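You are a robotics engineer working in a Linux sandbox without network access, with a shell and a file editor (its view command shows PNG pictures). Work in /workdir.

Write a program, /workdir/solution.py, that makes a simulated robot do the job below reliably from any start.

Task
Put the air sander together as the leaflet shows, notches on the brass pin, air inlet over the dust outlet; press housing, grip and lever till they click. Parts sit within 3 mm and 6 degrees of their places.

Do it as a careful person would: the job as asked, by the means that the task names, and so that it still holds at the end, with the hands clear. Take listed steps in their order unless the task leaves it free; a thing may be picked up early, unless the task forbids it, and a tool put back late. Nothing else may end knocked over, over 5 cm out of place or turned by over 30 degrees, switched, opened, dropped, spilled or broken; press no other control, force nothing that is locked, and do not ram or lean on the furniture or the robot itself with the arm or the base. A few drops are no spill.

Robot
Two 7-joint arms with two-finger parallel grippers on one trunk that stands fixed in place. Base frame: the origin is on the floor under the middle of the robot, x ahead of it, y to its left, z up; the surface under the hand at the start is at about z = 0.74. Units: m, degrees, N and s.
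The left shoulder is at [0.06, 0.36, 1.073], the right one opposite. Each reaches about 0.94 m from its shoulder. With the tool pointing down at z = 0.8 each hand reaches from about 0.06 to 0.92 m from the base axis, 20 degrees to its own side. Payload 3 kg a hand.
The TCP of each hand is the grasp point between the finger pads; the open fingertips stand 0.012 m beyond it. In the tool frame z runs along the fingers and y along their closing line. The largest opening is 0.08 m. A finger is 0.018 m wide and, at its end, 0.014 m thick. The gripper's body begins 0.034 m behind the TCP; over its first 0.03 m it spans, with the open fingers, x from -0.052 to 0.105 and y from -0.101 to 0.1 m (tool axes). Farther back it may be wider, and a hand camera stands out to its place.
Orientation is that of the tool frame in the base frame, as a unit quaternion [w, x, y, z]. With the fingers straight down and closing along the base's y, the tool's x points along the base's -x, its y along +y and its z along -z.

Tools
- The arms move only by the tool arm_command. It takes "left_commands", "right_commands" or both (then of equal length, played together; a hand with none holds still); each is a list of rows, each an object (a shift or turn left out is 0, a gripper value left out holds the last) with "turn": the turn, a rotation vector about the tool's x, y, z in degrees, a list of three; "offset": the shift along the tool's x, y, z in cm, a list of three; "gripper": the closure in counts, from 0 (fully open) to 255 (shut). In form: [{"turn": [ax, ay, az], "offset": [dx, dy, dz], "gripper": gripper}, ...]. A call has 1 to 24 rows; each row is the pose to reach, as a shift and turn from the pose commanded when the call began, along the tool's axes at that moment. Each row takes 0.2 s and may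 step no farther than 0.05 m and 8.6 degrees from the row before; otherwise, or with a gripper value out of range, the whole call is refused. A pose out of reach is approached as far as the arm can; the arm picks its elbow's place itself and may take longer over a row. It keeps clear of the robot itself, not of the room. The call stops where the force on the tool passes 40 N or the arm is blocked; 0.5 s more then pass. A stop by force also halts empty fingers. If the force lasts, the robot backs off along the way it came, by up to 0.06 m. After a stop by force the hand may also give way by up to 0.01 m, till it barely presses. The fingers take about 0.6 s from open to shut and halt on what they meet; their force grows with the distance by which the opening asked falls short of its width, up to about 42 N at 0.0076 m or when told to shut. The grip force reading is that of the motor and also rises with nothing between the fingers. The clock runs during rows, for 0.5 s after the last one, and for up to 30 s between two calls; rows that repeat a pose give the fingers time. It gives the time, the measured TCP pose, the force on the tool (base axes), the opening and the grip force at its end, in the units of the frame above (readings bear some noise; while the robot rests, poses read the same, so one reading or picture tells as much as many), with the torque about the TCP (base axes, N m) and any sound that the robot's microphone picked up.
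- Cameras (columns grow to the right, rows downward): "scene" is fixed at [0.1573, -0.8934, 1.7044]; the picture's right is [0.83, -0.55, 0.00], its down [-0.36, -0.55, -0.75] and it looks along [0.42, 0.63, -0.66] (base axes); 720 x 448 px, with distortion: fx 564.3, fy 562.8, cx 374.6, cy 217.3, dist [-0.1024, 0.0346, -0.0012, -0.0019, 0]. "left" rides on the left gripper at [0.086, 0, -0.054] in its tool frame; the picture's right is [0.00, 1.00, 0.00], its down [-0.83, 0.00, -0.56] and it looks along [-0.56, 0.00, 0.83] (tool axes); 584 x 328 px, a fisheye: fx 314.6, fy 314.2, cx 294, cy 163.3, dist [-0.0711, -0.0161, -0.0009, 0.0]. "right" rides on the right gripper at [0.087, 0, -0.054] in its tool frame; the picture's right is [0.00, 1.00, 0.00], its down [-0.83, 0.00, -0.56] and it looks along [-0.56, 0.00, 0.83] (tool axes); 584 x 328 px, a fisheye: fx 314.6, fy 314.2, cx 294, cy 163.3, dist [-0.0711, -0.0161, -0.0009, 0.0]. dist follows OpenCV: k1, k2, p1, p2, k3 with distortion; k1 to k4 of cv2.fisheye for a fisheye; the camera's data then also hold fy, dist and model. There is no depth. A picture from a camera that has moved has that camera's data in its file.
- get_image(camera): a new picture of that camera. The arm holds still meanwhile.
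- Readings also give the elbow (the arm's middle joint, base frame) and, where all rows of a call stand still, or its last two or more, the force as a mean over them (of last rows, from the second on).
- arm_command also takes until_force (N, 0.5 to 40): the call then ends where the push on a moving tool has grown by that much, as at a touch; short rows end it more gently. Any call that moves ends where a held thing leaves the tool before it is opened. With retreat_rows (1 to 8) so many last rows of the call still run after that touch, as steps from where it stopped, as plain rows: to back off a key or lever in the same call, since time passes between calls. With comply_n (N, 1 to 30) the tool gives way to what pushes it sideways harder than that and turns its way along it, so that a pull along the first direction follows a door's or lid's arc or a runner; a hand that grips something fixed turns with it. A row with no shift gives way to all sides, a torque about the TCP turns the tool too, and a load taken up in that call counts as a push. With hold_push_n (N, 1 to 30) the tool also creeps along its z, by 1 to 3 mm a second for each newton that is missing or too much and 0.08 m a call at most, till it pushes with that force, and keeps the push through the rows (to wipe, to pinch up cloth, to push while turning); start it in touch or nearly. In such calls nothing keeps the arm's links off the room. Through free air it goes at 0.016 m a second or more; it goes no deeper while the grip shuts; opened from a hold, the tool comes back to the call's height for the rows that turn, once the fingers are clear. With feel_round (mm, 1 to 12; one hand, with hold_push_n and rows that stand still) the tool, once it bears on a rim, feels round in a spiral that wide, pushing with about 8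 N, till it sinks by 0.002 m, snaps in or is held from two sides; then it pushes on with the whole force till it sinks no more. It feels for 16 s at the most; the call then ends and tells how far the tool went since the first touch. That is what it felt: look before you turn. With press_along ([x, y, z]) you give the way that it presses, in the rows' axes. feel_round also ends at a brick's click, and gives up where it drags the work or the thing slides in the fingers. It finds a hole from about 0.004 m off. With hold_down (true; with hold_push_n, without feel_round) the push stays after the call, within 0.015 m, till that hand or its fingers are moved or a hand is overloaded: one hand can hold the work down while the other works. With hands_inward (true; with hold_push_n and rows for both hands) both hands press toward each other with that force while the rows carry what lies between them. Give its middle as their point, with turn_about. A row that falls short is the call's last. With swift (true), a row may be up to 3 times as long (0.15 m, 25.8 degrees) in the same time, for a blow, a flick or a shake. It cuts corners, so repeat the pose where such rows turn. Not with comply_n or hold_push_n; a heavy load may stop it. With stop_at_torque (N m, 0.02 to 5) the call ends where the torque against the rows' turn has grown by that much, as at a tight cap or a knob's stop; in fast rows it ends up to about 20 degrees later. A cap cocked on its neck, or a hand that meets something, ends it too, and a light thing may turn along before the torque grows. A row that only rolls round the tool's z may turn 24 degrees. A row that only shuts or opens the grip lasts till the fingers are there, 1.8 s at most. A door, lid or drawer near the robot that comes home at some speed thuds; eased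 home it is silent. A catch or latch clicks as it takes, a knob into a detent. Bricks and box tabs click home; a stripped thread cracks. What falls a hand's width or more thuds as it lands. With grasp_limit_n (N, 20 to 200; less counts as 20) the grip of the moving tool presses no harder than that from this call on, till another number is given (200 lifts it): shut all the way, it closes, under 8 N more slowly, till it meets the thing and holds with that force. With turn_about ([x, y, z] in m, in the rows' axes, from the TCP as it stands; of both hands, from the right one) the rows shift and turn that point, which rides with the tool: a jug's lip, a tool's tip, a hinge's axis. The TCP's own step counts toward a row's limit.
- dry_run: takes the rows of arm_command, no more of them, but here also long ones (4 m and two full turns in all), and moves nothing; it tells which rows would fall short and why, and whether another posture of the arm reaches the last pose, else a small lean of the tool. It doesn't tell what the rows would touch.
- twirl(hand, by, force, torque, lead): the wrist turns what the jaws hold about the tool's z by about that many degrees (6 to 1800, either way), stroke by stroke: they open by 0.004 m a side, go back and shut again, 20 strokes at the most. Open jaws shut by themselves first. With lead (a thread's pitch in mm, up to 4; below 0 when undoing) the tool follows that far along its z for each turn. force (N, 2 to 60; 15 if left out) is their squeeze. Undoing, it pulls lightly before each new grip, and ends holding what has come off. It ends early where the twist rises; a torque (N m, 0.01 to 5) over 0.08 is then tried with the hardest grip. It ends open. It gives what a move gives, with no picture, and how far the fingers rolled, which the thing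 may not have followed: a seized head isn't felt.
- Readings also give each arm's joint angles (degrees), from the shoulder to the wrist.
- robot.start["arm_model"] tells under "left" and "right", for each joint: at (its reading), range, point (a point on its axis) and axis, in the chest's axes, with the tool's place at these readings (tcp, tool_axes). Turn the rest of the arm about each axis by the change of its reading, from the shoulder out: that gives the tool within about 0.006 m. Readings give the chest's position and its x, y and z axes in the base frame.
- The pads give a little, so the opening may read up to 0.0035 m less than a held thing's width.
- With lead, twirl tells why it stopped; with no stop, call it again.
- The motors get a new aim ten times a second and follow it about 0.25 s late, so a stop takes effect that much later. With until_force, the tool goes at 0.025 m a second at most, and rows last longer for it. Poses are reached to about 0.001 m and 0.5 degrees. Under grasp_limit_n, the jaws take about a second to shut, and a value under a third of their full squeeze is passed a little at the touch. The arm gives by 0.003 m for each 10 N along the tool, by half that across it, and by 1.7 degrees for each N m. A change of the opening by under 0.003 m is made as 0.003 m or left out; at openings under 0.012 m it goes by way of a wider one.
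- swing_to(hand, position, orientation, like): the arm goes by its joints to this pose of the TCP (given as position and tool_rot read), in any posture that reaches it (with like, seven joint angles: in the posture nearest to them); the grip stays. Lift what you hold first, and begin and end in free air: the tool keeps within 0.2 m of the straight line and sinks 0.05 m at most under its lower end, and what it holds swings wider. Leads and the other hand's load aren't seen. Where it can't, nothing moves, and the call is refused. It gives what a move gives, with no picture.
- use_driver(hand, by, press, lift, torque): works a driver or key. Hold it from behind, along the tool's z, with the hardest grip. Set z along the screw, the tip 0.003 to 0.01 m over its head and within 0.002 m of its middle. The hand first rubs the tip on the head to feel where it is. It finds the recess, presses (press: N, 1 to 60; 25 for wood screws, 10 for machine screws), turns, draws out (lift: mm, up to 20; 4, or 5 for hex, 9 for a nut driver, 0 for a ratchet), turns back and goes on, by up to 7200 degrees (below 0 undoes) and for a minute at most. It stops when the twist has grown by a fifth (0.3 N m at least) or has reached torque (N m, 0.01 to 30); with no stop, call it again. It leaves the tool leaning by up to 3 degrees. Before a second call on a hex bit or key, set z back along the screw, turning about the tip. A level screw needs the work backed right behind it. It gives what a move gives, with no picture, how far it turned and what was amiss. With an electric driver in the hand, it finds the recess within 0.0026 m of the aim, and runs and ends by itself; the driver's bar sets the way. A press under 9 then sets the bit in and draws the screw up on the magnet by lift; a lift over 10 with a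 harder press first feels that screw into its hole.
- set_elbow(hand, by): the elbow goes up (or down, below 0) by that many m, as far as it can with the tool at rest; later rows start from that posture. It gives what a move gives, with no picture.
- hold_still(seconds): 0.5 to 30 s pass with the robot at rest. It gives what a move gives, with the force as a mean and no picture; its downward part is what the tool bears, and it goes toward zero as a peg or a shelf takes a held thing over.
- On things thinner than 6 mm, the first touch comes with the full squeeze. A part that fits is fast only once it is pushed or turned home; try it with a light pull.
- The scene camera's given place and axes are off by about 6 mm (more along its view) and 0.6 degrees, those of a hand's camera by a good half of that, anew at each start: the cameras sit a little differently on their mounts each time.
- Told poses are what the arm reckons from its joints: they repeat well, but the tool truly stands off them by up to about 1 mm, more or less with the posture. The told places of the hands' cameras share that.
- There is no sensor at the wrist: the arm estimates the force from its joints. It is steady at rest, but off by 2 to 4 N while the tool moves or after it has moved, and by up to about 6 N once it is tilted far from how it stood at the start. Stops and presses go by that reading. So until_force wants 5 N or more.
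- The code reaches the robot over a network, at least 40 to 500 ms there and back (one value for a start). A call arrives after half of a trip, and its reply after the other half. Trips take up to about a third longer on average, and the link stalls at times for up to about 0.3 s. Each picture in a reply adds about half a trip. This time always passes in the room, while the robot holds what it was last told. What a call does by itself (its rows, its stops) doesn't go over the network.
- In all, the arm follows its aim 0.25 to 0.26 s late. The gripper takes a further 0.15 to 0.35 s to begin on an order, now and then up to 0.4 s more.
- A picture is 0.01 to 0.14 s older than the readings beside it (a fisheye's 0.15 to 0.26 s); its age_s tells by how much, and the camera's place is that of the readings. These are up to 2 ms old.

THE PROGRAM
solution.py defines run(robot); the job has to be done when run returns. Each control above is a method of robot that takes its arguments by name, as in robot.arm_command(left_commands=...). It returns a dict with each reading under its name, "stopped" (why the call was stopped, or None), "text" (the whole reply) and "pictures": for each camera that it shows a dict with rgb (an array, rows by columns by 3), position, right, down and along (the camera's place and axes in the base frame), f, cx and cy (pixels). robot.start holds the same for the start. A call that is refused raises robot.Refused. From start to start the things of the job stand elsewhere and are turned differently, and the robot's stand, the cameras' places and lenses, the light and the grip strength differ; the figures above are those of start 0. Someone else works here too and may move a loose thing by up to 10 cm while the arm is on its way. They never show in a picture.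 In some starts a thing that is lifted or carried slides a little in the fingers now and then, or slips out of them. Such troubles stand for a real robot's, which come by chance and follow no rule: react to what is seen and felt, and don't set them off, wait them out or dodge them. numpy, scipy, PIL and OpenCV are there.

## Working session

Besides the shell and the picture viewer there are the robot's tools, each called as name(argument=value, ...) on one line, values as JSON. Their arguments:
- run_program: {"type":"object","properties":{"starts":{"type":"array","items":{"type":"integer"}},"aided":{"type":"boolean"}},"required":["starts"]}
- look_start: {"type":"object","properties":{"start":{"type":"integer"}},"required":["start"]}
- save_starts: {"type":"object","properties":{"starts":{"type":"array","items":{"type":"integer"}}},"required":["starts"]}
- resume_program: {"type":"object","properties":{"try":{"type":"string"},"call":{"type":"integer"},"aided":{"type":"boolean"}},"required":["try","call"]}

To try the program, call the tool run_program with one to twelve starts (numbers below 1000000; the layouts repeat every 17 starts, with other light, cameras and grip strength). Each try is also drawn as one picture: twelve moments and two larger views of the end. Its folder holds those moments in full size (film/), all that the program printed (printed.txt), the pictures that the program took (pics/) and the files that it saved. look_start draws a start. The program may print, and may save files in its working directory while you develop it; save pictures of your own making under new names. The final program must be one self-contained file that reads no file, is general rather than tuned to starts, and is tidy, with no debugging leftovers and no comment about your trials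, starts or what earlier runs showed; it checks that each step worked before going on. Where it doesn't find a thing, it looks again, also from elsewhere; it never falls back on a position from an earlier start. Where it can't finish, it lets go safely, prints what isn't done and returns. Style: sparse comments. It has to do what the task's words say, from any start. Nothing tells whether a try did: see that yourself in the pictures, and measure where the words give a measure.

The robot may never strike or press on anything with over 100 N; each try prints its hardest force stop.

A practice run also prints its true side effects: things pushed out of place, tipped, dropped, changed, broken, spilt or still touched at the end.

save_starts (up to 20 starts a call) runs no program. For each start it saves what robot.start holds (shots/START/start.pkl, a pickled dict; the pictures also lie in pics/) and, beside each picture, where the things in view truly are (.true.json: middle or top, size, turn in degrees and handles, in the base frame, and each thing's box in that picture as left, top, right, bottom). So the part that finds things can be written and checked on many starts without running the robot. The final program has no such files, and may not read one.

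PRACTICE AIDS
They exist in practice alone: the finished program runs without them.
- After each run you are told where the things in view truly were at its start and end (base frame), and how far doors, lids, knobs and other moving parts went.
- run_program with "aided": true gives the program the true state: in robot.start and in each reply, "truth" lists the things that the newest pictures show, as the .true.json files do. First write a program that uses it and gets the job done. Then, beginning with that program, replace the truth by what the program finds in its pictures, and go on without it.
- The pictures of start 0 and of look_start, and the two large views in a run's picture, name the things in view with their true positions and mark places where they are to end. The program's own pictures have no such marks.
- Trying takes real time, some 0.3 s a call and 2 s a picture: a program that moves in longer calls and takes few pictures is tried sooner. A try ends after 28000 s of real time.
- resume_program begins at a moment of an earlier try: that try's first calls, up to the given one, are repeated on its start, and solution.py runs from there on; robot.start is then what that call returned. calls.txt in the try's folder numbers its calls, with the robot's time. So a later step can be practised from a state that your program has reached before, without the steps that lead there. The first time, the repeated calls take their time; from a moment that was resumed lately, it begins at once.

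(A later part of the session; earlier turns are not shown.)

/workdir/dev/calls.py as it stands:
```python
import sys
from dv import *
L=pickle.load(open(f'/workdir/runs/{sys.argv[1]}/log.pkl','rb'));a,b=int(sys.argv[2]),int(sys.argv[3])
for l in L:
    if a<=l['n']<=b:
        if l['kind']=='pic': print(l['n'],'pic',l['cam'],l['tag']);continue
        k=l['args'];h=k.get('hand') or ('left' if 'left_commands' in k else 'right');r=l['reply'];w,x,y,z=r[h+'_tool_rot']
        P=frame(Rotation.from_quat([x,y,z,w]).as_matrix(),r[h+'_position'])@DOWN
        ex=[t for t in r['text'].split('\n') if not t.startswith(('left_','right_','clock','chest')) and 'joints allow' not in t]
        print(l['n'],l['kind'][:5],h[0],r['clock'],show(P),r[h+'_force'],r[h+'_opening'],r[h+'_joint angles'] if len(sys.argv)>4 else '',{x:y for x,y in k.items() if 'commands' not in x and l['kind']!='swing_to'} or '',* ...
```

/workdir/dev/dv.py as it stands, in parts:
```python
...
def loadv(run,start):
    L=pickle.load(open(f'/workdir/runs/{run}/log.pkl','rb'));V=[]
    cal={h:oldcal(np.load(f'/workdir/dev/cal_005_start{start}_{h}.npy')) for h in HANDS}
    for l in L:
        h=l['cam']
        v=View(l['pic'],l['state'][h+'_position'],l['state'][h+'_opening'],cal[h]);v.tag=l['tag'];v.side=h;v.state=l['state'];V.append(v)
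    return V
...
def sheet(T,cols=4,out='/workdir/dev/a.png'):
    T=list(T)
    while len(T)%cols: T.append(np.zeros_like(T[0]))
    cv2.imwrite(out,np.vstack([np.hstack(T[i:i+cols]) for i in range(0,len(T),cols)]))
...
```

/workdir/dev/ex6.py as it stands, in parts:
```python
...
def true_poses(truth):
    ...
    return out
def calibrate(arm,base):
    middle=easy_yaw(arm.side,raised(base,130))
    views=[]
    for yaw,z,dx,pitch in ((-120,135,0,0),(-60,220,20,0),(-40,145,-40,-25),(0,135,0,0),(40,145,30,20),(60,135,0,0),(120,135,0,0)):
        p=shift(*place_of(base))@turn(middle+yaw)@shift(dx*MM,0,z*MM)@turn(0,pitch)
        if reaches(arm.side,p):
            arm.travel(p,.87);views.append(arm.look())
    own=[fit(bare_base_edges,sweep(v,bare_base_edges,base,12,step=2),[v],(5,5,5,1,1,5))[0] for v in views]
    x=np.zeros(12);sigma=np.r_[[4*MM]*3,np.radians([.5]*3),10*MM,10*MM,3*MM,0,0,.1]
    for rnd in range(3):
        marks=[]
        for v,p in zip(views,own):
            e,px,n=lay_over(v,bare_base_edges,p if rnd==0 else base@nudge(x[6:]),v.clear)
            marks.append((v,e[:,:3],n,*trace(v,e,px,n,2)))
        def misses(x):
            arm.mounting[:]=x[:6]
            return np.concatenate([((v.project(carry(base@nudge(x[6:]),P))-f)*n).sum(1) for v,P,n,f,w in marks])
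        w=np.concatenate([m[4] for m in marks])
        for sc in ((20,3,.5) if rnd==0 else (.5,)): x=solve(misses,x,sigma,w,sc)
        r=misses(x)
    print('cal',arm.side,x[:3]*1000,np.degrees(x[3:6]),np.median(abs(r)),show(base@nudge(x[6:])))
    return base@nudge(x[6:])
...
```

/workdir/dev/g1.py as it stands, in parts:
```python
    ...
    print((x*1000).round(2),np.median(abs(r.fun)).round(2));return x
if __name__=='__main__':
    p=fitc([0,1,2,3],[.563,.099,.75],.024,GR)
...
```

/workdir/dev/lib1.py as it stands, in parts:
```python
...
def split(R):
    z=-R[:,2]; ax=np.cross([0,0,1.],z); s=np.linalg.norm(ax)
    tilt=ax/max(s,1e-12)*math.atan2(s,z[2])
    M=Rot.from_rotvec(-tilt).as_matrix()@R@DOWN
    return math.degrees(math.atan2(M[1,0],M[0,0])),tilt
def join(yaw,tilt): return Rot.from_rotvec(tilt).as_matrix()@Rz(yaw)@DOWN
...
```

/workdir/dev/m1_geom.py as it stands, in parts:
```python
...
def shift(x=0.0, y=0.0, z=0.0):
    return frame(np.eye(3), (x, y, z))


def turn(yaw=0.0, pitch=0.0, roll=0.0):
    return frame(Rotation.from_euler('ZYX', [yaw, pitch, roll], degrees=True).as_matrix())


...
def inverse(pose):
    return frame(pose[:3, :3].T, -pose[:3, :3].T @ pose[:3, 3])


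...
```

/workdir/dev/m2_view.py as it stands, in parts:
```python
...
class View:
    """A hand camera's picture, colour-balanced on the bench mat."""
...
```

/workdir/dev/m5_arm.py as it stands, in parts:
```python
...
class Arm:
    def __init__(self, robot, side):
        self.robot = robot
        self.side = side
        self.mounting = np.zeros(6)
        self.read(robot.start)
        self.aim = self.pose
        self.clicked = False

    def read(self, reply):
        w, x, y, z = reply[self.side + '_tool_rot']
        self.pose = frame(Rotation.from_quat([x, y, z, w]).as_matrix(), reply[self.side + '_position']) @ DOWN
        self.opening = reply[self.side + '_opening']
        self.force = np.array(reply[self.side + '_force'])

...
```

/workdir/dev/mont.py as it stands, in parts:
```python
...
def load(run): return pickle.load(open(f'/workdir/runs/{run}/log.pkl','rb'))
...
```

run_program(starts=[0], aided=true)

```text
start 0: the program ran to its end; ended at 750 s after 470 calls; force stops 1, the hardest at 40 N; side effects: none; picture: runs/010_start0/film.png
truly, at the start (base frame, m): sander base middle [0.656, -0.051, 0.788], turned -99.0 degrees; end plate middle [0.563, 0.099, 0.745], turned -100.0 degrees; end plate middle [0.541, 0.342, 0.745], turned 62.0 degrees; motor cylinder middle [0.654, 0.23, 0.753], turned -79.0 degrees; slotted rotor middle [0.746, 0.102, 0.753], turned -36.0 degrees; rotor vane middle [0.789, -0.114, 0.759], turned -89.0 degrees; rotor vane middle [0.79, -0.154, 0.759], turned -89.0 degrees; rotor vane middle [0.791, -0.194, 0.759], turned -89.0 degrees; rotor vane middle [0.792, -0.234, 0.759], turned -89.0 degrees; rotor vane middle [0.792, -0.274, 0.759], turned -89.0 degrees; ball bearing middle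 [0.737, 0.24, 0.744], turned 42.0 degrees; sander housing middle [0.502, -0.186, 0.774], turned 83.0 degrees; palm grip middle [0.802, 0.321, 0.749], turned 60.0 degrees; throttle lever middle [0.832, -0.37, 0.746], turned 162.0 degrees; lever rest middle [0.7, -0.285, 0.747], turned -90.0 degrees; vane stand middle [0.791, -0.194, 0.747], turned -89.0 degrees
truly, at the end (base frame, m): sander base middle [0.656, -0.052, 0.788], turned -99.0 degrees; rotor vane middle [0.791, -0.194, 0.759], turned -89.0 degrees; rotor vane middle [0.792, -0.234, 0.759], turned -89.0 degrees; sander housing middle [0.654, -0.069, 0.814], turned -99.0 degrees; palm grip middle [0.658, -0.041, 0.842], turned 53.0 degrees; throttle lever middle [0.655, -0.062, 0.852], turned -99.0 degrees
] 0.89
== lever call 426 twist 61.58251925191384 [-4.00 0.00 24.50 | 180.0 0.0 0.0]
 at [0.11 -0.07 0.25 | -0.3 0.3 -0.0] 1.0
 short 0.49999999999994493
 open 0.0205 42.2 [ 0.5  1.9 -0.2]
 held [-3.23 0.00 -24.46 | 179.9 -0.2 0.1] [-3.09 -0.04 -24.42 | -179.5 -0.1 0.1] 0.94
 held2 [-3.30 -0.06 -24.37 | -179.6 -0.1 0.1] 0.94
 base [0.03 0.43 0.00 | -0.1 0.0 0.0] 1.0
 ref [0.38 -0.03 40.00 | 0.0 0.0 0.0] 0.68
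 aimed 2 [-0.10 -0.11 15.83 | 0.2 -0.1 -0.1]
 down short 10.3 [-0.66 -0.40 7.13 | 0.2 -0.1 -0.1] [-0.1  1.3  0.9] stopped in row 15 (right hand): the force on the tool changed by as much as was asked; the commanded pose now lies on the row's line, as far along as the tool got
 base after [0.21 0.03 0.00 | 0.1 0.0 0.0] 1.0
 sits [0.08 -0.28 5.38 | 0.4 0.0 0.0] 0.76
 press 6 8.093897721714871 [0.4 0.  1.3] stopped in row 15 (right hand): the force on the tool changed by as much as was asked; the commanded pose now lies on the row's line, as far along as the tool got False
clock: 728.4
left_position: [0.3504, 0.4996, 1.0498]
left_tool_rot: [0.0, 0.002, 1.0, 0.002]
left_force: [-1.0, 0.3, 1.1]
left_ft_torque: [0.01, -0.28, -0.07]
left_opening: 0.0796
left_finger_force: 0.0
left_joint angles: [-25.4, -40.6, -0.2, 159.0, -0.4, 61.5, -25.6]
left_elbow: [-0.07, 0.2989, 1.367]
right_position: [0.6508, -0.0906, 0.8774]
right_tool_rot: [-0.001, -0.648, 0.762, 0.001]
right_f
 press 15 7.893897721714893 [0.7 0.4 0.4] stopped in row 9 (right hand): the force on the tool changed by as much as was asked; the commanded pose now lies on the row's line, as far along as the tool got False
clock: 730.9
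left_position: [0.3505, 0.4996, 1.0498]
left_tool_rot: [0.0, 0.002, 1.0, 0.002]
left_force: [-0.8, 0.3, 1.2]
left_ft_torque: [-0.07, -0.19, -0.05]
left_opening: 0.0796
left_finger_force: 0.1
left_joint angles: [-25.4, -40.6, -0.2, 159.0, -0.4, 61.5, -25.6]
left_elbow: [-0.07, 0.2989, 1.367]
right_position: [0.6509, -0.091, 0.8772]
right_tool_rot: [-0.001, -0.648, 0.762, 0.001]
right_f
 press 30 6.293897721714958 [-7.5 -6.2 25.8] None False
clock: 734.6
left_position: [0.3498, 0.4995, 1.0501]
left_tool_rot: [0.001, 0.002, 1.0, 0.002]
left_force: [-1.1, 0.3, 1.1]
left_ft_torque: [-0.08, -0.2, -0.07]
left_opening: 0.0796
left_finger_force: 0.1
left_joint angles: [-25.3, -40.6, -0.2, 159.0, -0.4, 61.5, -25.6]
left_elbow: [-0.07, 0.2989, 1.367]
right_position: [0.6513, -0.0915, 0.8756]
right_tool_rot: [0.001, -0.648, 0.762, -0.001]
right
 sits [0.08 -0.30 6.74 | 0.1 0.0 0.0] 0.81
```

```bash
cd /workdir; grep -v -E '^(left_|right_|clock|right|left)' runs/010_start0/printed.txt | cut -c1-170 | sed 's/stopped in row.*/STOP/' | head -170
```

```text
cal right [-2.6  -0.18 -0.63] [-0.17  0.09 -0.11] 0.1606691764602981 [657.74 -39.83 740.31 | -99.1 0.0 0.0]
cal left [-1.18  1.07  8.25] [ 0.3  -0.05  0.37] 0.16458018603740637 [657.34 -39.57 739.24 | -99.3 0.0 0.0]
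== plate call 63 twist 7.575802636476425 [0.00 0.00 15.00 | 20.0 0.0 0.0]
 at [-0.70 -0.16 0.00 | -1.1 0.0 0.0] 0.97
 short 0.300000000000078
 open 0.0464 41.4 [-1.1 -0.2  4.4]
 held [-0.32 0.00 -15.70 | -20.2 0.0 0.2] [-0.63 -0.00 -15.70 | -19.6 -0.1 0.3] 0.91
 held2 [-0.57 0.04 -15.72 | -19.3 -0.2 0.3] 0.88
 base [0.26 -0.08 0.00 | 0.0 0.0 0.0] 1.0
 aimed 2 [-0.27 0.16 58.64 | -0.1 -0.0 -0.2]
 down short 43.0 [-0.52 0.43 53.64 | -0.1 -0.0 -0.2] [ 0.1  1.9 -0.6] STOP
 felt [-0.27 -0.44 7.44 | -0.1 -0.0 -0.2] clock: 126.3
 base after [0.04 -0.06 0.00 | -0.0 0.0 0.0] 1.0
 sits [-0.02 -0.16 0.55 | 0.2 0.0 0.0] 0.46
== rotor call 90 twist 11.554197326550451 [0.00 0.00 25.00 | -40.0 0.0 0.0]
 at [-0.49 0.49 0.00 | -0.3 0.0 0.0] 0.99
 short -0.19999999999997797
 open 0.0328 42.2 [-0.4  0.6  1. ]
 held [-0.10 0.00 -25.90 | 39.8 0.1 -0.1] [-0.43 0.11 -25.93 | 39.9 0.1 -0.3] 0.67
 held2 [-0.46 0.06 -25.88 | 39.9 0.1 -0.3] 0.68
 base [0.23 0.07 0.00 | -0.0 0.0 0.0] 1.0
 aimed 4 [0.34 0.05 48.88 | 0.0 0.1 0.0]
 down short 1.2 [-0.33 0.57 0.58 | 0.0 0.0 0.0] [-0.9  2.7  4.7] None
 base after [0.29 -0.11 0.00 | 0.0 0.0 0.0] 0.99
 sits [-0.10 -0.03 0.39 | -0.3 0.0 0.0] 0.96
== cylinder call 118 twist 1.6551595557615144 [0.00 0.00 25.00 | 20.0 0.0 0.0]
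 at [-1.29 -0.68 0.00 | 0.2 0.0 0.0] 0.94
 short -0.09999999999998899
 open 0.0475 42.1 [-1.2  1.   0.7]
 held [-0.22 0.00 -24.80 | -20.1 -0.1 0.1] [-0.18 0.35 -24.80 | -19.4 0.1 0.1] 0.73
 held2 [-0.15 0.19 -24.95 | -20.1 0.1 0.1] 0.73
 base [-0.26 -0.02 0.00 | -0.0 0.0 0.0] 1.0
 aimed 1 [0.06 0.22 37.51 | -0.0 -0.1 -0.1]
 down short 1.3 [-0.09 0.70 0.31 | -0.0 0.1 -0.1] [-1.   1.7  0.9] None
 base after [-0.26 0.35 0.00 | 0.0 0.0 0.0] 1.0
 sits [-0.01 0.22 0.44 | -0.4 0.0 0.0] 0.89
== vane call 149 twist 27.5662532842814 [3.00 0.00 31.00 | 180.0 0.0 0.0]
 at [0.13 -0.28 0.00 | -2.3 0.0 0.0] 0.79
 short -0.29999999999996696
 open 0.0022 42.1 [ 0.9 -0.1  1.4]
 held [3.39 0.00 -30.90 | 179.9 0.0 0.0] [3.39 -0.12 -30.89 | 179.9 0.0 0.0] 0.78
 held2 [3.40 -0.06 -30.89 | 179.9 0.0 0.0] 0.85
 base [0.81 -0.06 0.00 | 0.0 0.0 0.0] 1.0
 ref [0.58 0.11 50.00 | -0.3 0.0 0.0] 1.0
 aimed 3 [-0.38 0.02 27.61 | -0.1 0.2 -0.0]
 ref2 [0.52 0.18 50.00 | -0.2 0.0 0.0] 1.0 [-0.28 -0.06 27.61 | -0.3 0.1 -0.0]
 down short 0.0 [-0.40 0.12 17.11 | -0.1 0.2 -0.0] [ 0.9 -0.7  1.7] None
 base after [0.24 0.04 0.00 | -0.0 0.0 0.0] 1.0
== vane call 175 twist 80.66144330012708 [3.00 0.00 31.00 | 180.0 0.0 0.0]
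 at [-0.05 -0.60 0.00 | -2.4 0.0 0.0] 0.77
 short 2.6000000000000467
 open 0.0018 42.1 [-0.5  1.3  0.1]
 held [2.47 0.00 -33.38 | 179.9 0.1 -0.9] [2.47 0.38 -33.37 | 179.9 0.1 -0.9] 0.7
 held2 [2.48 0.19 -33.36 | 179.9 0.1 -0.9] 0.85
 base [-0.22 0.14 0.00 | 0.1 0.0 0.0] 1.0
 ref [0.27 0.30 50.00 | -0.3 0.0 0.0] 1.0
 aimed 2 [-0.15 -0.10 28.03 | 0.1 -0.1 -0.0]
 ref2 [0.16 0.28 50.00 | -0.5 0.0 0.0] 1.0 [-0.12 -0.14 28.03 | 0.1 -0.0 -0.0]
 down short 0.4 [-0.36 -0.55 17.93 | 0.1 -0.1 -0.0] [0.8 2.5 1.9] None
 base after [0.11 -0.30 0.00 | 0.0 0.0 0.0] 1.0
== vane call 201 twist 64.77887443717894 [3.00 0.00 31.00 | 180.0 0.0 0.0]
 at [-0.08 -0.10 0.00 | -2.4 0.0 0.0] 0.77
 short 9.299999999999974
 open 0.0 32.8 [0.2 2.7 0.6]
 held [2.91 0.00 -40.60 | 179.9 -0.1 -0.4] [2.90 0.10 -40.61 | 179.9 -0.1 -0.4] 0.06
 held2 [2.90 0.10 -40.61 | 179.9 -0.1 -0.4] 0.0
 base [-0.19 0.33 0.00 | -0.2 0.0 0.0] 1.0
 ref [0.38 -0.18 50.00 | -0.1 0.0 0.0] 1.0
 aimed 2 [-0.17 0.15 27.99 | 0.2 -0.0 0.1]
 ref2 [0.27 -0.20 50.00 | -0.1 0.0 0.0] 1.0 [-0.16 0.32 27.99 | -0.0 0.0 0.2]
 down short -0.3 [-0.15 0.25 17.19 | 0.2 -0.0 0.1] [0.6 0.9 1.3] None
 base after [-0.10 -0.24 0.00 | 0.1 0.0 0.0] 1.0
== vane call 226 twist 143.53782784558462 [3.00 0.00 31.00 | 0.0 0.0 0.0]
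 at [-0.43 -0.22 0.00 | -1.2 0.0 0.0] 0.9
 short 14.900000000000023
 open 0.0 32.5 [-1.   1.6  1.2]
 held [-3.42 0.00 -46.08 | -0.1 0.2 -0.4] [-3.42 -0.16 -46.08 | -0.1 0.2 -0.4] 0.36
 held2 [-3.42 -0.16 -46.08 | -0.1 0.2 -0.4] 0.0
 base [0.01 0.07 0.00 | -0.0 0.0 0.0] 1.0
 ref [0.46 -0.06 50.00 | -0.1 0.0 0.0] 1.0
 aimed 6 [0.07 -0.11 28.11 | 0.3 0.2 0.1]
 ref2 [0.59 0.08 50.00 | -0.1 0.0 0.0] 1.0 [0.09 0.09 28.11 | 0.1 0.2 0.1]
 down short 0.2 [-0.00 0.10 17.81 | 0.3 0.2 0.1] [0.6 1.8 2.6] None
 base after [-0.02 0.12 0.00 | 0.0 0.0 0.0] 1.0
== vane call 255 twist 137.76307917426726 [3.00 0.00 31.00 | 180.0 0.0 0.0]
 at [0.22 0.21 0.00 | -3.0 0.0 0.0] 1.0
 short 1.1102230246251565e-13
 open 0.0022 41.7 [0.7 1.1 1. ]
 held [2.87 0.00 -30.80 | 179.8 0.0 0.0] [2.87 0.04 -30.79 | 179.8 0.0 0.0] 0.64
 held2 [2.88 -0.01 -30.78 | 179.8 0.0 0.0] 0.81
 base [-0.02 0.08 0.00 | -0.0 0.0 0.0] 0.99
 ref [0.06 -0.09 50.00 | -0.3 0.0 0.0] 1.0
 aimed 4 [0.19 -0.13 27.72 | -0.2 0.1 -0.1]
 ref2 [-0.14 -0.10 50.00 | -0.3 0.0 0.0] 1.0 [0.01 0.01 27.72 | -0.2 0.1 -0.0]
 down short 0.4 [0.01 0.41 17.62 | -0.2 0.1 -0.1] [0.1 0.9 2.4] None
 base after [0.00 -0.04 0.00 | 0.0 0.0 0.0] 0.99
== plate call 291 twist 69.14312476140191 [0.00 0.00 15.00 | -40.0 0.0 0.0]
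 at [-0.36 0.40 0.00 | 0.1 0.0 0.0] 0.98
 short -0.19999999999997797
 open 0.0468 41.7 [-1.5  1.   0.9]
 held [0.48 0.00 -14.60 | 39.9 -0.1 0.1] [0.20 0.18 -14.66 | 39.8 -0.2 -0.0] 0.99
 held2 [0.30 0.13 -14.67 | 39.7 -0.3 -0.0] 0.91
 base [0.34 -0.20 0.00 | 0.1 0.0 0.0] 1.0
 aimed 2 [0.04 -0.09 22.89 | -0.1 0.0 0.1]
 down short 1.2 [-0.38 0.23 0.59 | -0.1 -0.1 0.0] [-0.8  1.1  3.3] None
 base after [-0.02 0.07 0.00 | -0.0 0.0 0.0] 1.0
 sits [-0.25 0.13 0.75 | 0.0 0.0 0.0] 0.94
== bearing call 319 twist 2.948574085424866 [0.00 0.00 14.00 | -100.0 0.0 0.0]
 at [0.35 0.75 0.00 | 0.0 0.0 0.0] 0.87
 short 0.0
 open 0.0223 41.5 [-0.8  1.   1.2]
 held [0.10 0.00 -14.10 | 99.8 -0.1 -0.1] [-0.08 0.03 -14.13 | 99.8 -0.1 -0.1] 0.8
 held2 [-0.17 0.06 -14.10 | 99.8 -0.1 -0.2] 0.78
 base [0.13 -0.11 0.00 | -0.0 0.0 0.0] 1.0
 aimed 1 [-0.30 -0.21 12.76 | -0.1 0.2 -0.0]
 down short 9.1 [0.23 0.34 8.36 | -0.1 0.2 -0.0] [-1.6 -0.1  0.8] STOP
 felt [0.90 0.40 5.36 | -0.2 0.2 -0.0] clock: 522.2
 base after [0.00 0.21 0.00 | -0.1 0.0 0.0] 1.0
 sits [0.22 -0.16 4.16 | -0.0 0.0 0.0] 0.79
== housing call 350 twist 140.38047112336238 [0.00 0.00 50.00 | -160.0 0.0 0.0]
 at [-0.66 -0.18 0.00 | 0.7 0.0 0.0] 0.86
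 short 0.09999999999998899
 open 0.0572 41.8 [2.2 0.4 1.1]
 held [-0.04 0.00 -50.20 | 160.1 -0.1 -0.1] [0.07 0.21 -50.44 | 160.0 -0.1 -0.2] 0.8
 held2 [0.35 0.25 -50.81 | 159.8 0.2 -0.5] 0.76
 base [0.20 -0.07 0.00 | 0.0 0.0 0.0] 1.0
 aimed 1 [0.32 0.07 59.18 | 0.1 -0.2 0.0]
 down short 3.0 [0.19 0.57 0.18 | 0.1 -0.4 0.0] [1.  2.3 2.5] STOP
 base after [-0.13 0.11 0.00 | -0.0 0.0 0.0] 1.0
 sits [0.09 0.23 0.34 | -0.1 0.0 0.0] 0.95
 press 6 1.5938977217149208 [0.2 2.7 1.1] STOP
righ
 press 15 1.5938977217149208 [-0.7  2.2  1.5] STOP
 press 30 0.293897721714953 [-9.3 -2.9 25. ] None False
r
 sits [-0.28 0.26 -0.95 | -0.1 0.0 0.0] 0.93
== grip call 387 twist 11.991265391014934 [0.00 0.00 15.00 | -120.0 0.0 0.0]
 at [0.41 1.22 0.00 | 0.0 0.0 0.0] 1.0
 short 0.19999999999997797
 open 0.0554 2.9 [-0.4  0.9  2.2]
 held [0.01 0.00 -15.00 | 120.1 -0.0 0.1] [-0.08 -0.16 -15.22 | 120.1 0.1 0.0] 0.39
 held2 [-0.09 -1.07 -15.46 | 120.0 0.2 0.0] 0.51
 base [-0.07 0.34 0.00 | 0.1 0.0 0.0] 1.0
 ref [-0.53 -0.24 40.00 | 0.1 0.0 0.0] 0.92
 aimed 2 [0.13 0.15 16.40 | 0.2 0.0 0.0]
 down short 12.1 [-0.59 0.08 9.50 | 0.2 0.0 0.0] [ 0.  -0.3  0.5] STOP
 base after [0.11 -0.33 0.00 | 0.0 0.0 0.0] 1.0
 sits [0.06 0.09 2.97 | 0.2 0.0 0.0] 0.89
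 press 6 3.4612155277626844 [-1.  -0.1  1. ] STOP
 press 15 3.4612155277626844 [-0.5  0.5  1.4] STOP
 press 30 2.3612155277626945 [-9.7  7.  24. ] None False
 sits [0.63 -0.00 1.65 | 0.3 0.0 0.0] 0.89
== lever call 426 twist 61.58251925191384 [-4.00 0.00 24.50 | 180.0 0.0 0.0]
 at [0.11 -0.07 0.25 | -0.3 0.3 -0.0] 1.0
 short 0.49999999999994493
 open 0.0205 42.2 [ 0.5  1.9 -0.2]
 held [-3.23 0.00 -24.46 | 179.9 -0.2 0.1] [-3.09 -0.04 -24.42 | -179.5 -0.1 0.1] 0.94
 held2 [-3.30 -0.06 -24.37 | -179.6 -0.1 0.1] 0.94
 base [0.03 0.43 0.00 | -0.1 0.0 0.0] 1.0
 ref [0.38 -0.03 40.00 | 0.0 0.0 0.0] 0.68
 aimed 2 [-0.10 -0.11 15.83 | 0.2 -0.1 -0.1]
 down short 10.3 [-0.66 -0.40 7.13 | 0.2 -0.1 -0.1] [-0.1  1.3  0.9] STOP
 base after [0.21 0.03 0.00 | 0.1 0.0 0.0] 1.0
 sits [0.08 -0.28 5.38 | 0.4 0.0 0.0] 0.76
 press 6 8.093897721714871 [0.4 0.  1.3] STOP
 press 15 7.893897721714893 [0.7 0.4 0.4] STOP
 press 30 6.293897721714958 [-7.5 -6.2 25.8] None False
 sits [0.08 -0.30 6.74 | 0.1 0.0 0.0] 0.81
```

View /workdir/runs/010_start0/film.png

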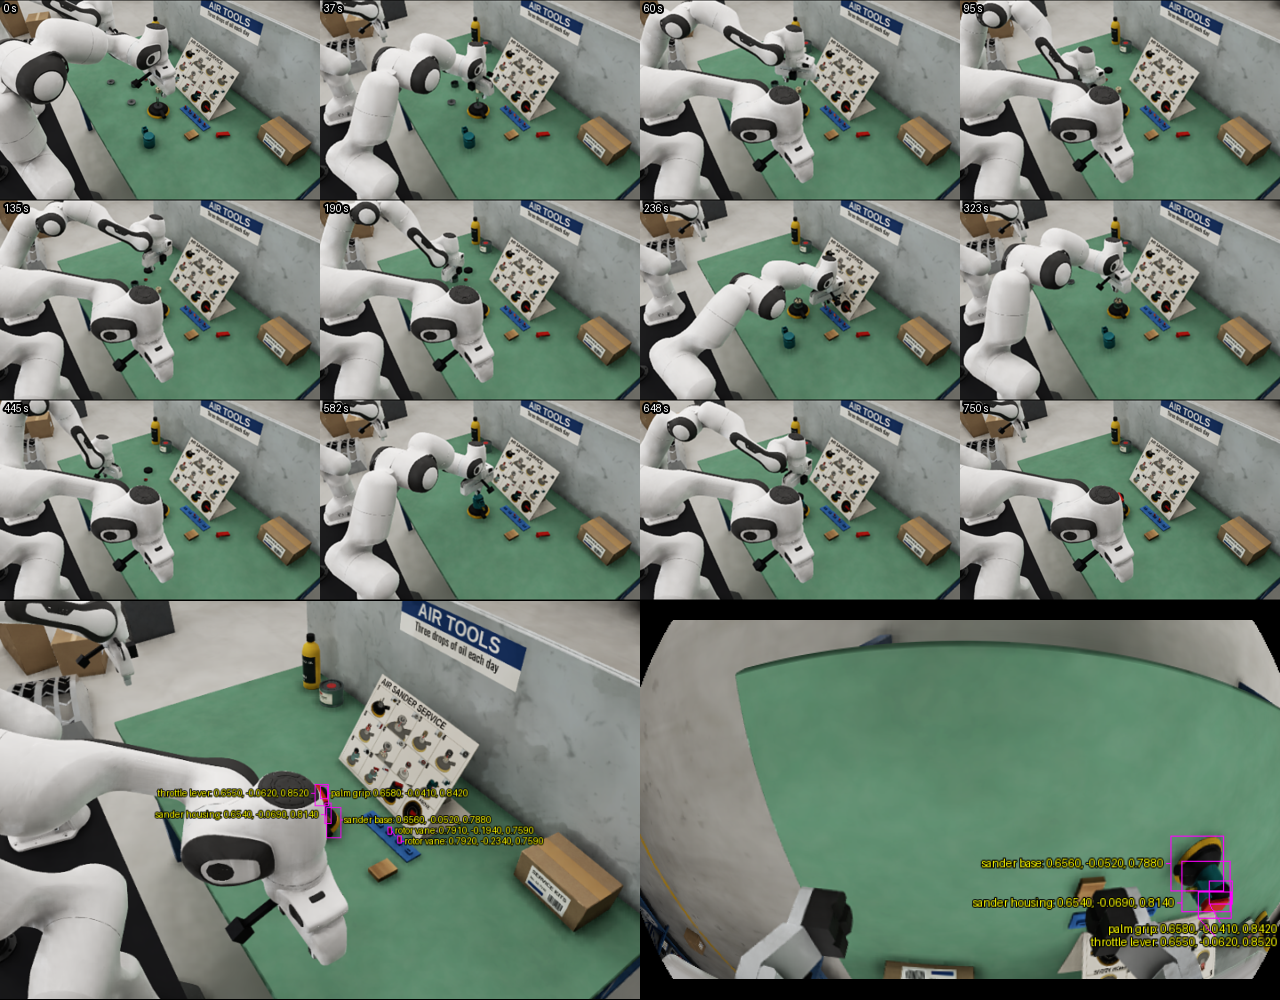

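```bash
cd /workdir/dev; f(){ python3 calls.py 010_start0 $1 $2 | sed 's/stopped in row \([0-9]*\).*as was asked;.*got/STOP\1/' | cut -c1-330; echo; }; f 78 86; f 206 211; f 231 235; f 338 346; f 370 386; f 410 425; f 448 466
```

```text
78 swing l 112.9 [657.60 -40.00 949.50 | -79.6 0.0 -0.3] [-1.2, 1.0, -0.4] 0.0464  
79 arm_c l 114.2 [656.90 -39.60 897.20 | -79.6 0.0 -0.3] [-0.9, 1.0, 0.7] 0.0464  
80 pic left plate over
81 arm_c l 115.6 [657.00 -39.60 859.50 | -80.1 0.3 -0.4] [-1.0, -0.2, -1.2] 0.0464  
82 arm_c l 117.5 [657.00 -39.80 854.30 | -80.1 0.3 -0.4] [-0.4, 1.6, -0.1] 0.0464  
83 arm_c l 119.4 [657.60 -40.20 853.60 | -80.1 0.3 -0.4] [-0.2, 0.7, 0.9] 0.0464  
84 pic left plate entry
85 arm_c l 121.9 [657.90 -40.00 848.60 | -80.1 0.3 -0.4] [0.1, 1.9, -0.6] 0.0464  {'until_force': 7.0} STOP7
86 pic left plate down

206 pic right vane hover
207 arm_c r 307.6 [791.30 -197.30 801.90 | 88.7 -0.1 -0.1] [-0.6, 2.3, -1.2] 0.0176   stops so far: 1, the hardest at 40 N
208 arm_c r 309.5 [791.10 -197.10 797.30 | 88.7 -0.1 -0.1] [1.7, 1.8, 1.0] 0.0176   stops so far: 1, the hardest at 40 N
209 arm_c r 311.5 [791.30 -196.90 786.60 | 88.7 -0.1 -0.4] [-0.4, 1.2, 1.6] 0.0176  {'until_force': 7.0} stops so far: 1, the hardest at 40 N STOP6
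210 arm_c r 313.1 [791.00 -196.90 786.70 | 88.5 0.0 0.0] [0.2, 2.7, 0.6] 0.0   stops so far: 1, the hardest at 40 N
211 arm_c r 314.8 [791.00 -197.00 826.90 | 88.5 -0.0 -0.2] [-0.3, 1.0, -1.5] 0.0   stops so far: 1, the hardest at 40 N

231 pic right vane hover
232 arm_c r 343.5 [791.50 -236.90 801.90 | -90.0 -0.1 0.2] [-0.1, 1.8, 1.1] 0.018   stops so far: 1, the hardest at 40 N
233 arm_c r 345.4 [792.00 -236.70 797.20 | -90.0 -0.1 0.2] [2.0, 0.5, 1.6] 0.018   stops so far: 1, the hardest at 40 N
234 arm_c r 347.1 [792.10 -236.80 792.10 | -90.1 -0.2 0.4] [-1.5, 1.1, 0.7] 0.018  {'until_force': 7.0} stops so far: 1, the hardest at 40 N STOP5
235 arm_c r 348.6 [792.20 -236.80 792.30 | -90.2 0.0 0.2] [-1.0, 1.6, 1.2] 0.0   stops so far: 1, the hardest at 40 N

338 pic left bearing entry
339 arm_c l 513.8 [657.30 -40.10 847.70 | -79.2 0.1 -0.4] [-1.6, -0.1, 0.8] 0.0223  {'until_force': 7.0} stops so far: 1, the hardest at 40 N STOP9
340 pic left bearing down
341 arm_c l 522.2 [657.90 -39.80 844.70 | -79.3 0.1 -0.4] [-4.0, 0.6, 1.2] 0.0223  {'hold_push_n': 8, 'feel_round': 3} the left tool went since the first touch: [0.0003, 0.0004, -0.0029] stops so far: 1, the hardest at 40 N stopped in row 4 (left hand): it sank and bears again, or is held from two sides; the commanded pose is no
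342 arm_c l 523.8 [658.30 -39.90 844.50 | -79.3 0.1 -0.4] [-1.3, -0.4, 0.7] 0.0346   stops so far: 1, the hardest at 40 N
343 arm_c l 525.9 [658.00 -39.70 900.00 | -79.3 0.1 -0.4] [-1.9, -0.6, -0.8] 0.0346   stops so far: 1, the hardest at 40 N
344 pic left bearing done
345 arm_c l 527.9 [658.10 -39.60 1000.30 | -79.3 0.1 -0.4] [-0.8, 0.0, 0.8] 0.0346   stops so far: 1, the hardest at 40 N
346 swing l 529.8 [579.90 97.60 1012.60 | -59.1 0.1 -0.3] [-0.3, 0.5, 1.3] 0.0346   stops so far: 1, the hardest at 40 N

370 arm_c r 571.7 [657.70 -40.50 854.80 | 101.2 0.6 -0.3] [1.1, 2.1, 0.3] 0.0572  {'until_force': 7.0} stops so far: 1, the hardest at 40 N
371 arm_c r 576.3 [658.10 -40.60 831.30 | 101.2 0.8 -0.3] [1.0, 2.3, 2.5] 0.0572  {'until_force': 7.0} stops so far: 1, the hardest at 40 N STOP19
372 pic right housing down
373 arm_c r 578.2 [658.10 -40.70 831.30 | 101.2 0.8 -0.3] [1.0, 2.2, 2.3] 0.0691   stops so far: 1, the hardest at 40 N
374 arm_c r 580.4 [657.80 -40.70 886.40 | 101.2 0.8 -0.3] [0.0, 1.0, -1.4] 0.0691   stops so far: 1, the hardest at 40 N
375 pic right housing done
376 arm_c r 582.4 [657.40 -40.50 878.00 | 101.2 0.0 -0.2] [-0.1, 0.4, -1.1] 0.0   stops so far: 1, the hardest at 40 N
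377 arm_c r 587.6 [657.60 -40.10 858.90 | 101.2 0.1 -0.1] [0.2, 2.7, 1.1] 0.0  {'until_force': 6} stops so far: 1, the hardest at 40 N STOP23
378 arm_c r 590.2 [657.70 -39.80 858.90 | 101.2 0.1 -0.1] [-0.7, 2.2, 1.5] 0.0  {'until_force': 15} stops so far: 1, the hardest at 40 N STOP9
379 arm_c r 594.0 [657.40 -39.60 857.60 | 101.2 0.0 -0.2] [-9.3, -2.9, 25.0] 0.0  {'until_force': 30} heard: snap stops so far: 1, the hardest at 40 N
380 arm_c r 596.3 [657.60 -40.90 906.60 | 101.1 0.2 0.0] [0.7, 2.4, -2.1] 0.0799   stops so far: 1, the hardest at 40 N
381 pic right housing pressed
382 arm_c r 598.2 [657.20 -41.20 999.80 | 101.1 0.2 0.0] [-0.1, 1.5, -2.2] 0.0799   stops so far: 1, the hardest at 40 N
383 swing r 599.9 [580.90 -155.80 1012.40 | 75.8 -0.2 0.0] [0.9, 2.5, -0.6] 0.0799   stops so far: 1, the hardest at 40 N
384 swing r 602.2 [504.20 -269.50 1024.90 | 50.6 -0.1 -0.2] [0.3, 0.4, 0.4] 0.0799   stops so far: 1, the hardest at 40 N
385 swing r 603.6 [427.20 -384.40 1038.20 | 25.1 -0.2 0.2] [2.3, 3.5, -1.5] 0.0799   stops so far: 1, the hardest at 40 N
386 swing r 605.9 [349.50 -499.80 1050.20 | 0.0 0.1 0.0] [0.1, 2.4, 0.6] 0.0799   stops so far: 1, the hardest at 40 N

410 arm_c l 643.8 [658.10 -39.90 856.20 | -69.0 0.1 0.1] [0.0, -0.3, 0.5] 0.058  {'until_force': 7.0} stops so far: 1, the hardest at 40 N STOP12
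411 pic left grip down
412 arm_c l 645.8 [658.20 -40.00 856.50 | -69.0 0.1 0.1] [0.0, -0.3, 0.9] 0.0702   stops so far: 1, the hardest at 40 N
413 arm_c l 648.0 [657.70 -39.60 911.70 | -69.0 0.1 0.1] [-0.7, 1.2, 0.3] 0.0702   stops so far: 1, the hardest at 40 N
414 pic left grip done
415 arm_c l 650.0 [657.00 -39.60 881.30 | -69.0 -0.1 0.3] [-0.4, -0.2, 0.2] 0.0   stops so far: 1, the hardest at 40 N
416 arm_c l 654.4 [657.10 -39.90 864.70 | -69.0 -0.1 0.2] [-1.0, -0.1, 1.0] 0.0  {'until_force': 6} stops so far: 1, the hardest at 40 N STOP19
417 arm_c l 657.1 [657.40 -40.00 864.70 | -69.0 -0.1 0.2] [-0.5, 0.5, 1.4] 0.0  {'until_force': 15} stops so far: 1, the hardest at 40 N STOP9
418 arm_c l 660.9 [657.50 -39.90 863.60 | -69.0 -0.1 0.2] [-9.7, 7.0, 24.0] 0.0  {'until_force': 30} heard: snap stops so far: 1, the hardest at 40 N
419 arm_c l 663.2 [657.50 -40.20 911.00 | -69.0 0.1 -0.1] [-1.3, 0.0, -0.6] 0.0796   stops so far: 1, the hardest at 40 N
420 pic left grip pressed
421 arm_c l 665.2 [657.80 -39.90 999.50 | -69.0 0.1 -0.1] [-1.4, 0.2, 0.7] 0.0796   stops so far: 1, the hardest at 40 N
422 swing l 667.2 [579.00 97.40 1013.40 | -51.2 0.0 0.1] [-0.6, 0.7, 0.4] 0.0796   stops so far: 1, the hardest at 40 N
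423 swing l 669.5 [500.80 233.80 1025.10 | -34.0 -0.2 0.1] [-1.1, 0.3, -0.4] 0.0796   stops so far: 1, the hardest at 40 N
424 swing l 671.7 [428.40 362.70 1037.70 | -17.6 -0.1 0.0] [-1.2, 0.6, -0.1] 0.0796   stops so far: 1, the hardest at 40 N
425 swing l 673.3 [350.60 500.10 1049.90 | -0.1 -0.1 0.1] [-0.1, 0.8, 0.0] 0.0796   stops so far: 1, the hardest at 40 N

448 arm_c r 710.4 [650.90 -86.80 881.20 | 80.8 0.0 0.2] [0.7, 1.2, -0.4] 0.0205   stops so far: 1, the hardest at 40 N
449 arm_c r 712.4 [651.10 -86.50 875.10 | 80.8 0.0 0.2] [-0.1, 1.7, 0.7] 0.0205   stops so far: 1, the hardest at 40 N
450 arm_c r 714.3 [650.80 -86.30 875.50 | 80.8 0.0 0.2] [-0.1, -0.3, 0.4] 0.0205   stops so far: 1, the hardest at 40 N
451 pic right lever entry
452 arm_c r 718.6 [650.60 -85.70 866.80 | 80.8 0.0 0.2] [-0.1, 1.3, 0.9] 0.0205  {'until_force': 7.0} stops so far: 1, the hardest at 40 N STOP15
453 pic right lever down
454 arm_c r 720.5 [650.30 -86.70 866.70 | 80.8 0.0 0.2] [0.7, 2.0, 1.0] 0.0324   stops so far: 1, the hardest at 40 N
455 arm_c r 722.6 [650.60 -86.90 921.40 | 80.8 -0.1 0.2] [0.9, 1.1, -0.9] 0.0324   stops so far: 1, the hardest at 40 N
456 pic right lever done
457 arm_c r 724.6 [650.20 -90.30 888.80 | 80.8 0.0 0.2] [2.4, 1.5, 0.9] 0.0   stops so far: 1, the hardest at 40 N
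458 arm_c r 728.4 [650.80 -90.60 877.40 | 80.8 0.0 0.2] [0.4, 0.0, 1.3] 0.0  {'until_force': 6} stops so far: 1, the hardest at 40 N STOP15
459 arm_c r 730.9 [650.90 -91.00 877.20 | 80.8 0.0 0.2] [0.7, 0.4, 0.4] 0.0  {'until_force': 15} stops so far: 1, the hardest at 40 N STOP9
460 arm_c r 734.6 [651.30 -91.50 875.60 | 80.8 -0.0 -0.2] [-7.5, -6.2, 25.8] 0.0  {'until_force': 30} heard: snap stops so far: 1, the hardest at 40 N
461 arm_c r 736.8 [649.40 -89.20 918.20 | 80.6 -0.1 -0.1] [0.8, 0.9, -2.5] 0.0799   stops so far: 1, the hardest at 40 N
462 arm_c r 737.9 [650.80 -89.00 919.40 | 80.6 -0.1 -0.1] [-0.3, 0.7, -1.1] 0.0799   stops so far: 1, the hardest at 40 N
463 pic right lever pressed
464 arm_c l 739.4 [350.80 499.60 1049.80 | -0.2 0.0 0.2] [-1.9, -0.2, 0.8] 0.0796   stops so far: 1, the hardest at 40 N
465 arm_c r 740.9 [650.40 -88.70 1000.30 | 80.6 -0.1 -0.1] [0.9, 2.0, -0.1] 0.0799   stops so far: 1, the hardest at 40 N
466 swing r 742.4 [574.90 -192.70 1013.60 | 60.7 0.0 0.0] [1.5, 1.9, 0.0] 0.0799   stops so far: 1, the hardest at 40 N
```

```bash
cd /workdir/dev; f(){ python3 calls.py 010_start0 $1 $2 | sed 's/stopped in row \([0-9]*\).*as was asked;.*got/STOP\1/' | cut -c1-400; echo; }; f 87 88; python3 calls.py 010_start0 0 500 | grep -m1 -B2 'stops so far' | cut -c1-400; python3 calls.py 010_start0 0 500 | grep heard | cut -c1-200
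cat > pics.py <<'EOF'
import sys
from dv import *
def logviews(run,cals=None):
    L=pickle.load(open(f'/workdir/runs/{run}/log.pkl','rb'));V={}
    for l in L:
        if l['kind']=='pic':
            h=l['cam'];m=l.get('mounting',np.zeros(6)) if cals is None else cals[h]
            v=View(l['pic'],l['state'][h+'_position'],l['state'][h+'_opening'],m);v.tag=l['tag'];v.side=h;v.n=l['n'];v.truth=l.get('truth');V[l['n']]=v
    return V
def crop(v,z=2,size=(320,300),centre=None,g=.75):
    c=np.array(centre if centre is not None else (294,185.));W,H=size
    M=np.array([[-z,0,W/2+z*c[0]],[0,-z,H/2+z*c[1]]])
    im=cv2.warpAffine((255*(v.image.clip(0,255)/255)**g)[...,::-1].astype(np.uint8),M,(W,H),flags=cv2.INTER_CUBIC)
    cv2.putText(im,f'{v.n} {v.tag}',(3,13),0,.45,(255,255,0),1);return im
if __name__=='__main__':
    V=logviews(sys.argv[1]);sel=sys.argv[2].split(',');z=float(sys.argv[3]) if len(sys.argv)>3 else 1.6
    vs=[v for n,v in V.items() if any((s.isdigit() and int(s)==n) or (not s.isdigit() and s in v.tag) for s in sel)]
    sheet([crop(v,z) for v in vs[:20]],5)
EOF
python3 pics.py 010_start0 "86,plate done,168,170,173,196,199,289,bearing entry,bearing down,bearing done,housing entry,housing done,grip entry,grip pressed,lever entry,lever pressed,lever over" 1.7
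```

```text
87 arm_c l 126.3 [657.00 -40.10 802.40 | -80.1 0.3 -0.4] [-1.1, 1.5, 1.7] 0.0464  {'hold_push_n': 8, 'feel_round': 3} stops so far: 1, the hardest at 40 N stopped in row 4 (left hand): the force on the tool passed its limit at 40 N (the readings are from after the stop); the commanded pose is now the measured one
88 arm_c l 127.8 [657.00 -40.10 802.40 | -80.1 0.3 -0.4] [-0.8, 0.5, 1.1] 0.0587   stops so far: 1, the hardest at 40 N

85 arm_c l 121.9 [657.90 -40.00 848.60 | -80.1 0.3 -0.4] [0.1, 1.9, -0.6] 0.0464  {'until_force': 7.0} stopped in row 7 (left hand): the force on the tool changed by as much as was asked; the commanded pose now lies on the row's line, as far along as the tool got
86 pic left plate down
87 arm_c l 126.3 [657.00 -40.10 802.40 | -80.1 0.3 -0.4] [-1.1, 1.5, 1.7] 0.0464  {'hold_push_n': 8, 'feel_round': 3} stops so far: 1, the hardest at 40 N stopped in row 4 (left hand): the force on the tool passed its limit at 40 N (the readings are from after the stop); the commanded pose is now the measured one
379 arm_c r 594.0 [657.40 -39.60 857.60 | 101.2 0.0 -0.2] [-9.3, -2.9, 25.0] 0.0  {'until_force': 30} heard: snap stops so far: 1, the hardest at 40 N
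418 arm_c l 660.9 [657.50 -39.90 863.60 | -69.0 -0.1 0.2] [-9.7, 7.0, 24.0] 0.0  {'until_force': 30} heard: snap stops so far: 1, the hardest at 40 N
460 arm_c r 734.6 [651.30 -91.50 875.60 | 80.8 -0.0 -0.2] [-7.5, -6.2, 25.8] 0.0  {'until_force': 30} heard: snap stops so far: 1, the hardest at 40 NTraceback (most recent call last):
  File "/workdir/dev/calls.py", line 10, in <module>
    print(l['n'],l['kind'][:5],h[0],r['clock'],show(P),r[h+'_force'],r[h+'_opening'],r[h+'_joint angles'] if len(sys.argv)>4 else '',{x:y for x,y in k.items() if 'commands' not in x and l['kind']!='swing_to'} or '',*ex)
    ~~~~~^^^^^^^^^^^^^^^^^^^^^^^^^^^^^^^^^^^^^^^^^^^^^^^^^^^^^^^^^^^^^^^^^^^^^^^^^^^^^^^^^^^^^^^^^^^^^^^^^^^^^^^^^^^^^^^^^^^^^^^^^^^^^^^^^^^^^^^^^^^^^^^^^^^^^^^^^^^^^^^^^^^^^^^^^^^^^^^^^^^^^^^^^^^^^^^^^^^^^^^^^^^^^^^^^^
BrokenPipeError: [Errno 32] Broken pipe
```

View /workdir/dev/a.png

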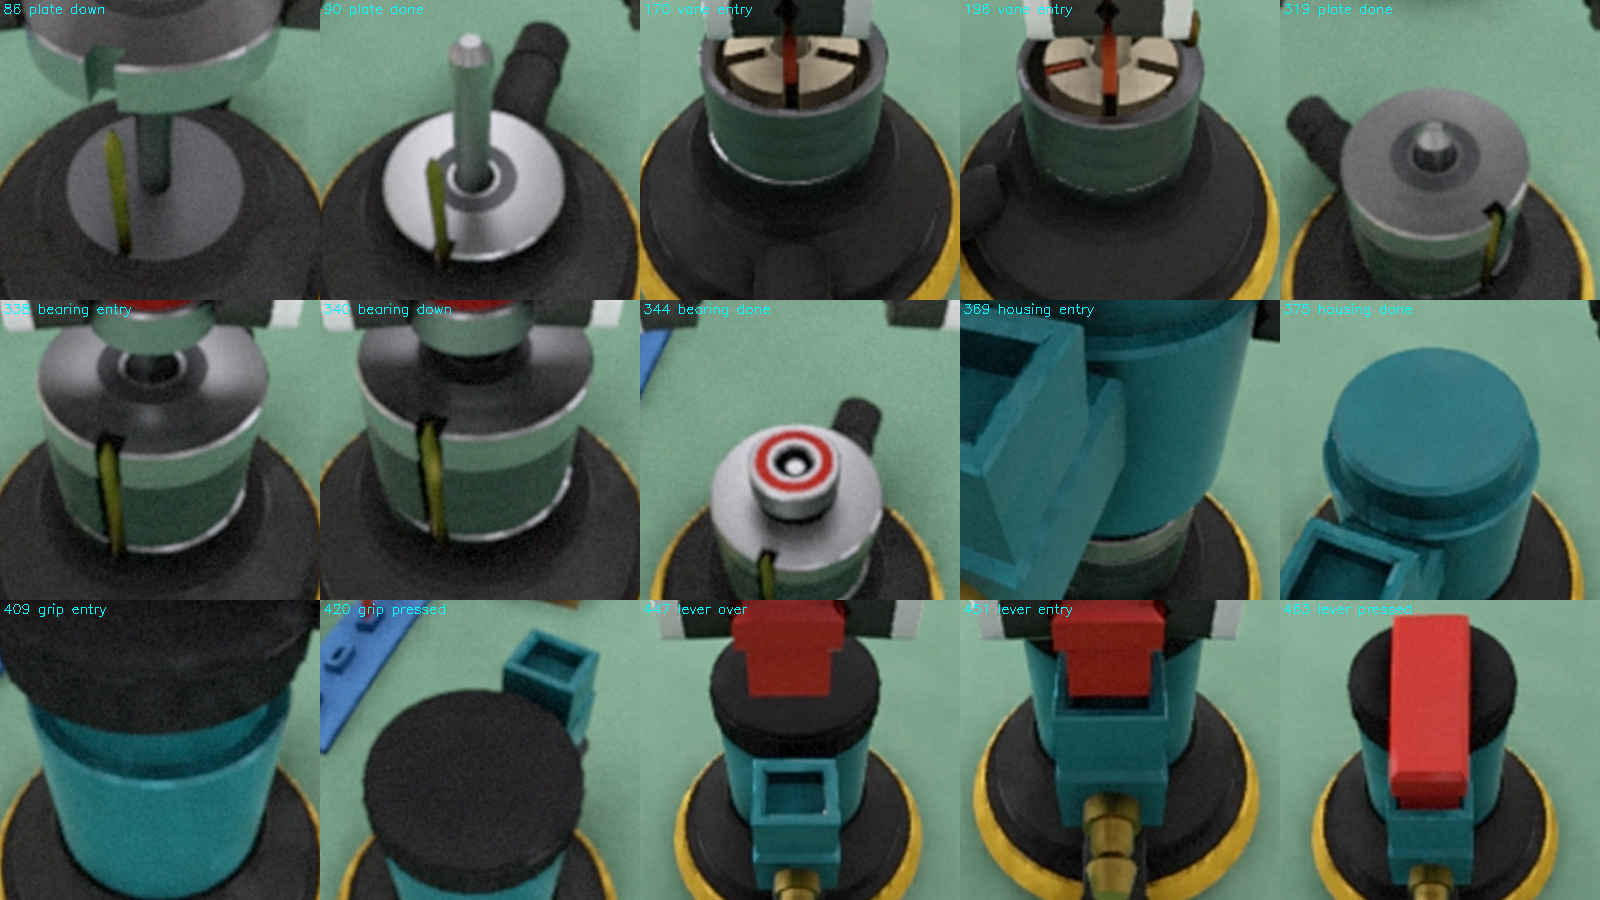

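```bash
cd /workdir/dev; cat > lay.py <<'EOF'
import json,glob
from dv import *
exec(open('/workdir/dev/m5_arm.py').read())
src=open('/workdir/dev/ex6.py').read();exec(src[:src.index('def calibrate')])
def truth_of(s):
    T={}
    for f in glob.glob(f'/workdir/shots/{s}/pics/*.true.json')+glob.glob(f'/workdir/shots/{(s+17)%34}/pics/*.true.json'):
        for t in json.load(open(f))['things']: T[(t['name'],tuple(t['centre']))]=t
    return list(T.values())
if __name__=='__main__':
  for s in range(17):
    T=truth_of(s);W=true_poses(T);lf=[t for t in T if t['name']=='leaflet'];st=[t for t in T if t['name']=='vane stand']
    line=f'{s:2d} '+' '.join(f'{k[:3]}{len(v)}' for k,v in sorted(W.items()) if len(v)!={'plate':2,'vane':5}.get(k,1))
    if lf:
        L=shift(*lf[0]['centre'][:2],.74)@turn(lf[0]['yaw']+90)
        line+=f" leaf {lf[0]['centre']} {lf[0]['yaw']} {lf[0]['size']} standyaw {st[0]['yaw']}\n     "
        def rel(p): q=inverse(L)@p;return f'({-q[0,3]*1e3-96.5:.0f},{q[1,3]*1e3:.0f})'
        line+=' '.join(k[:3]+''.join(rel(p) for p in v if abs((inverse(L)@p)[1,3])<.35 and -(inverse(L)@p)[0,3]-.0965<.15) for k,v in sorted(W.items()))
    print(line)
  print({t['name'] for s in range(17) for t in truth_of(s)})
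EOF
python3 lay.py
```

```text
 0 
 1 
 2 
 3 gri2 hou2 lev2 pla4
 4 bas2 gri2 hou2 lev2 pla3 van6
 5 
 6 cyl2 rot2 van9
 7 van8 leaf [0.972, 0.126, 0.873] -87.0 [0.42, 0.193, 0.265] standyaw -82.0
     bas bea(122,23) cyl gri hou lev pla rot van(97,-273)(93,-314)(94,-313)
 8 
 9 
10 bas2 gri2 hou2 pla4 van6
11 bas2 hou2 rot2 van7
12 
13 bas2 cyl2 gri2 van6
14 
15 
16 
{'palm grip', 'throttle lever', 'leaflet', 'motor cylinder', 'ball bearing', 'sander base', 'sander housing', 'rotor vane', 'end plate', 'slotted rotor', 'lever rest', 'vane stand'}
```

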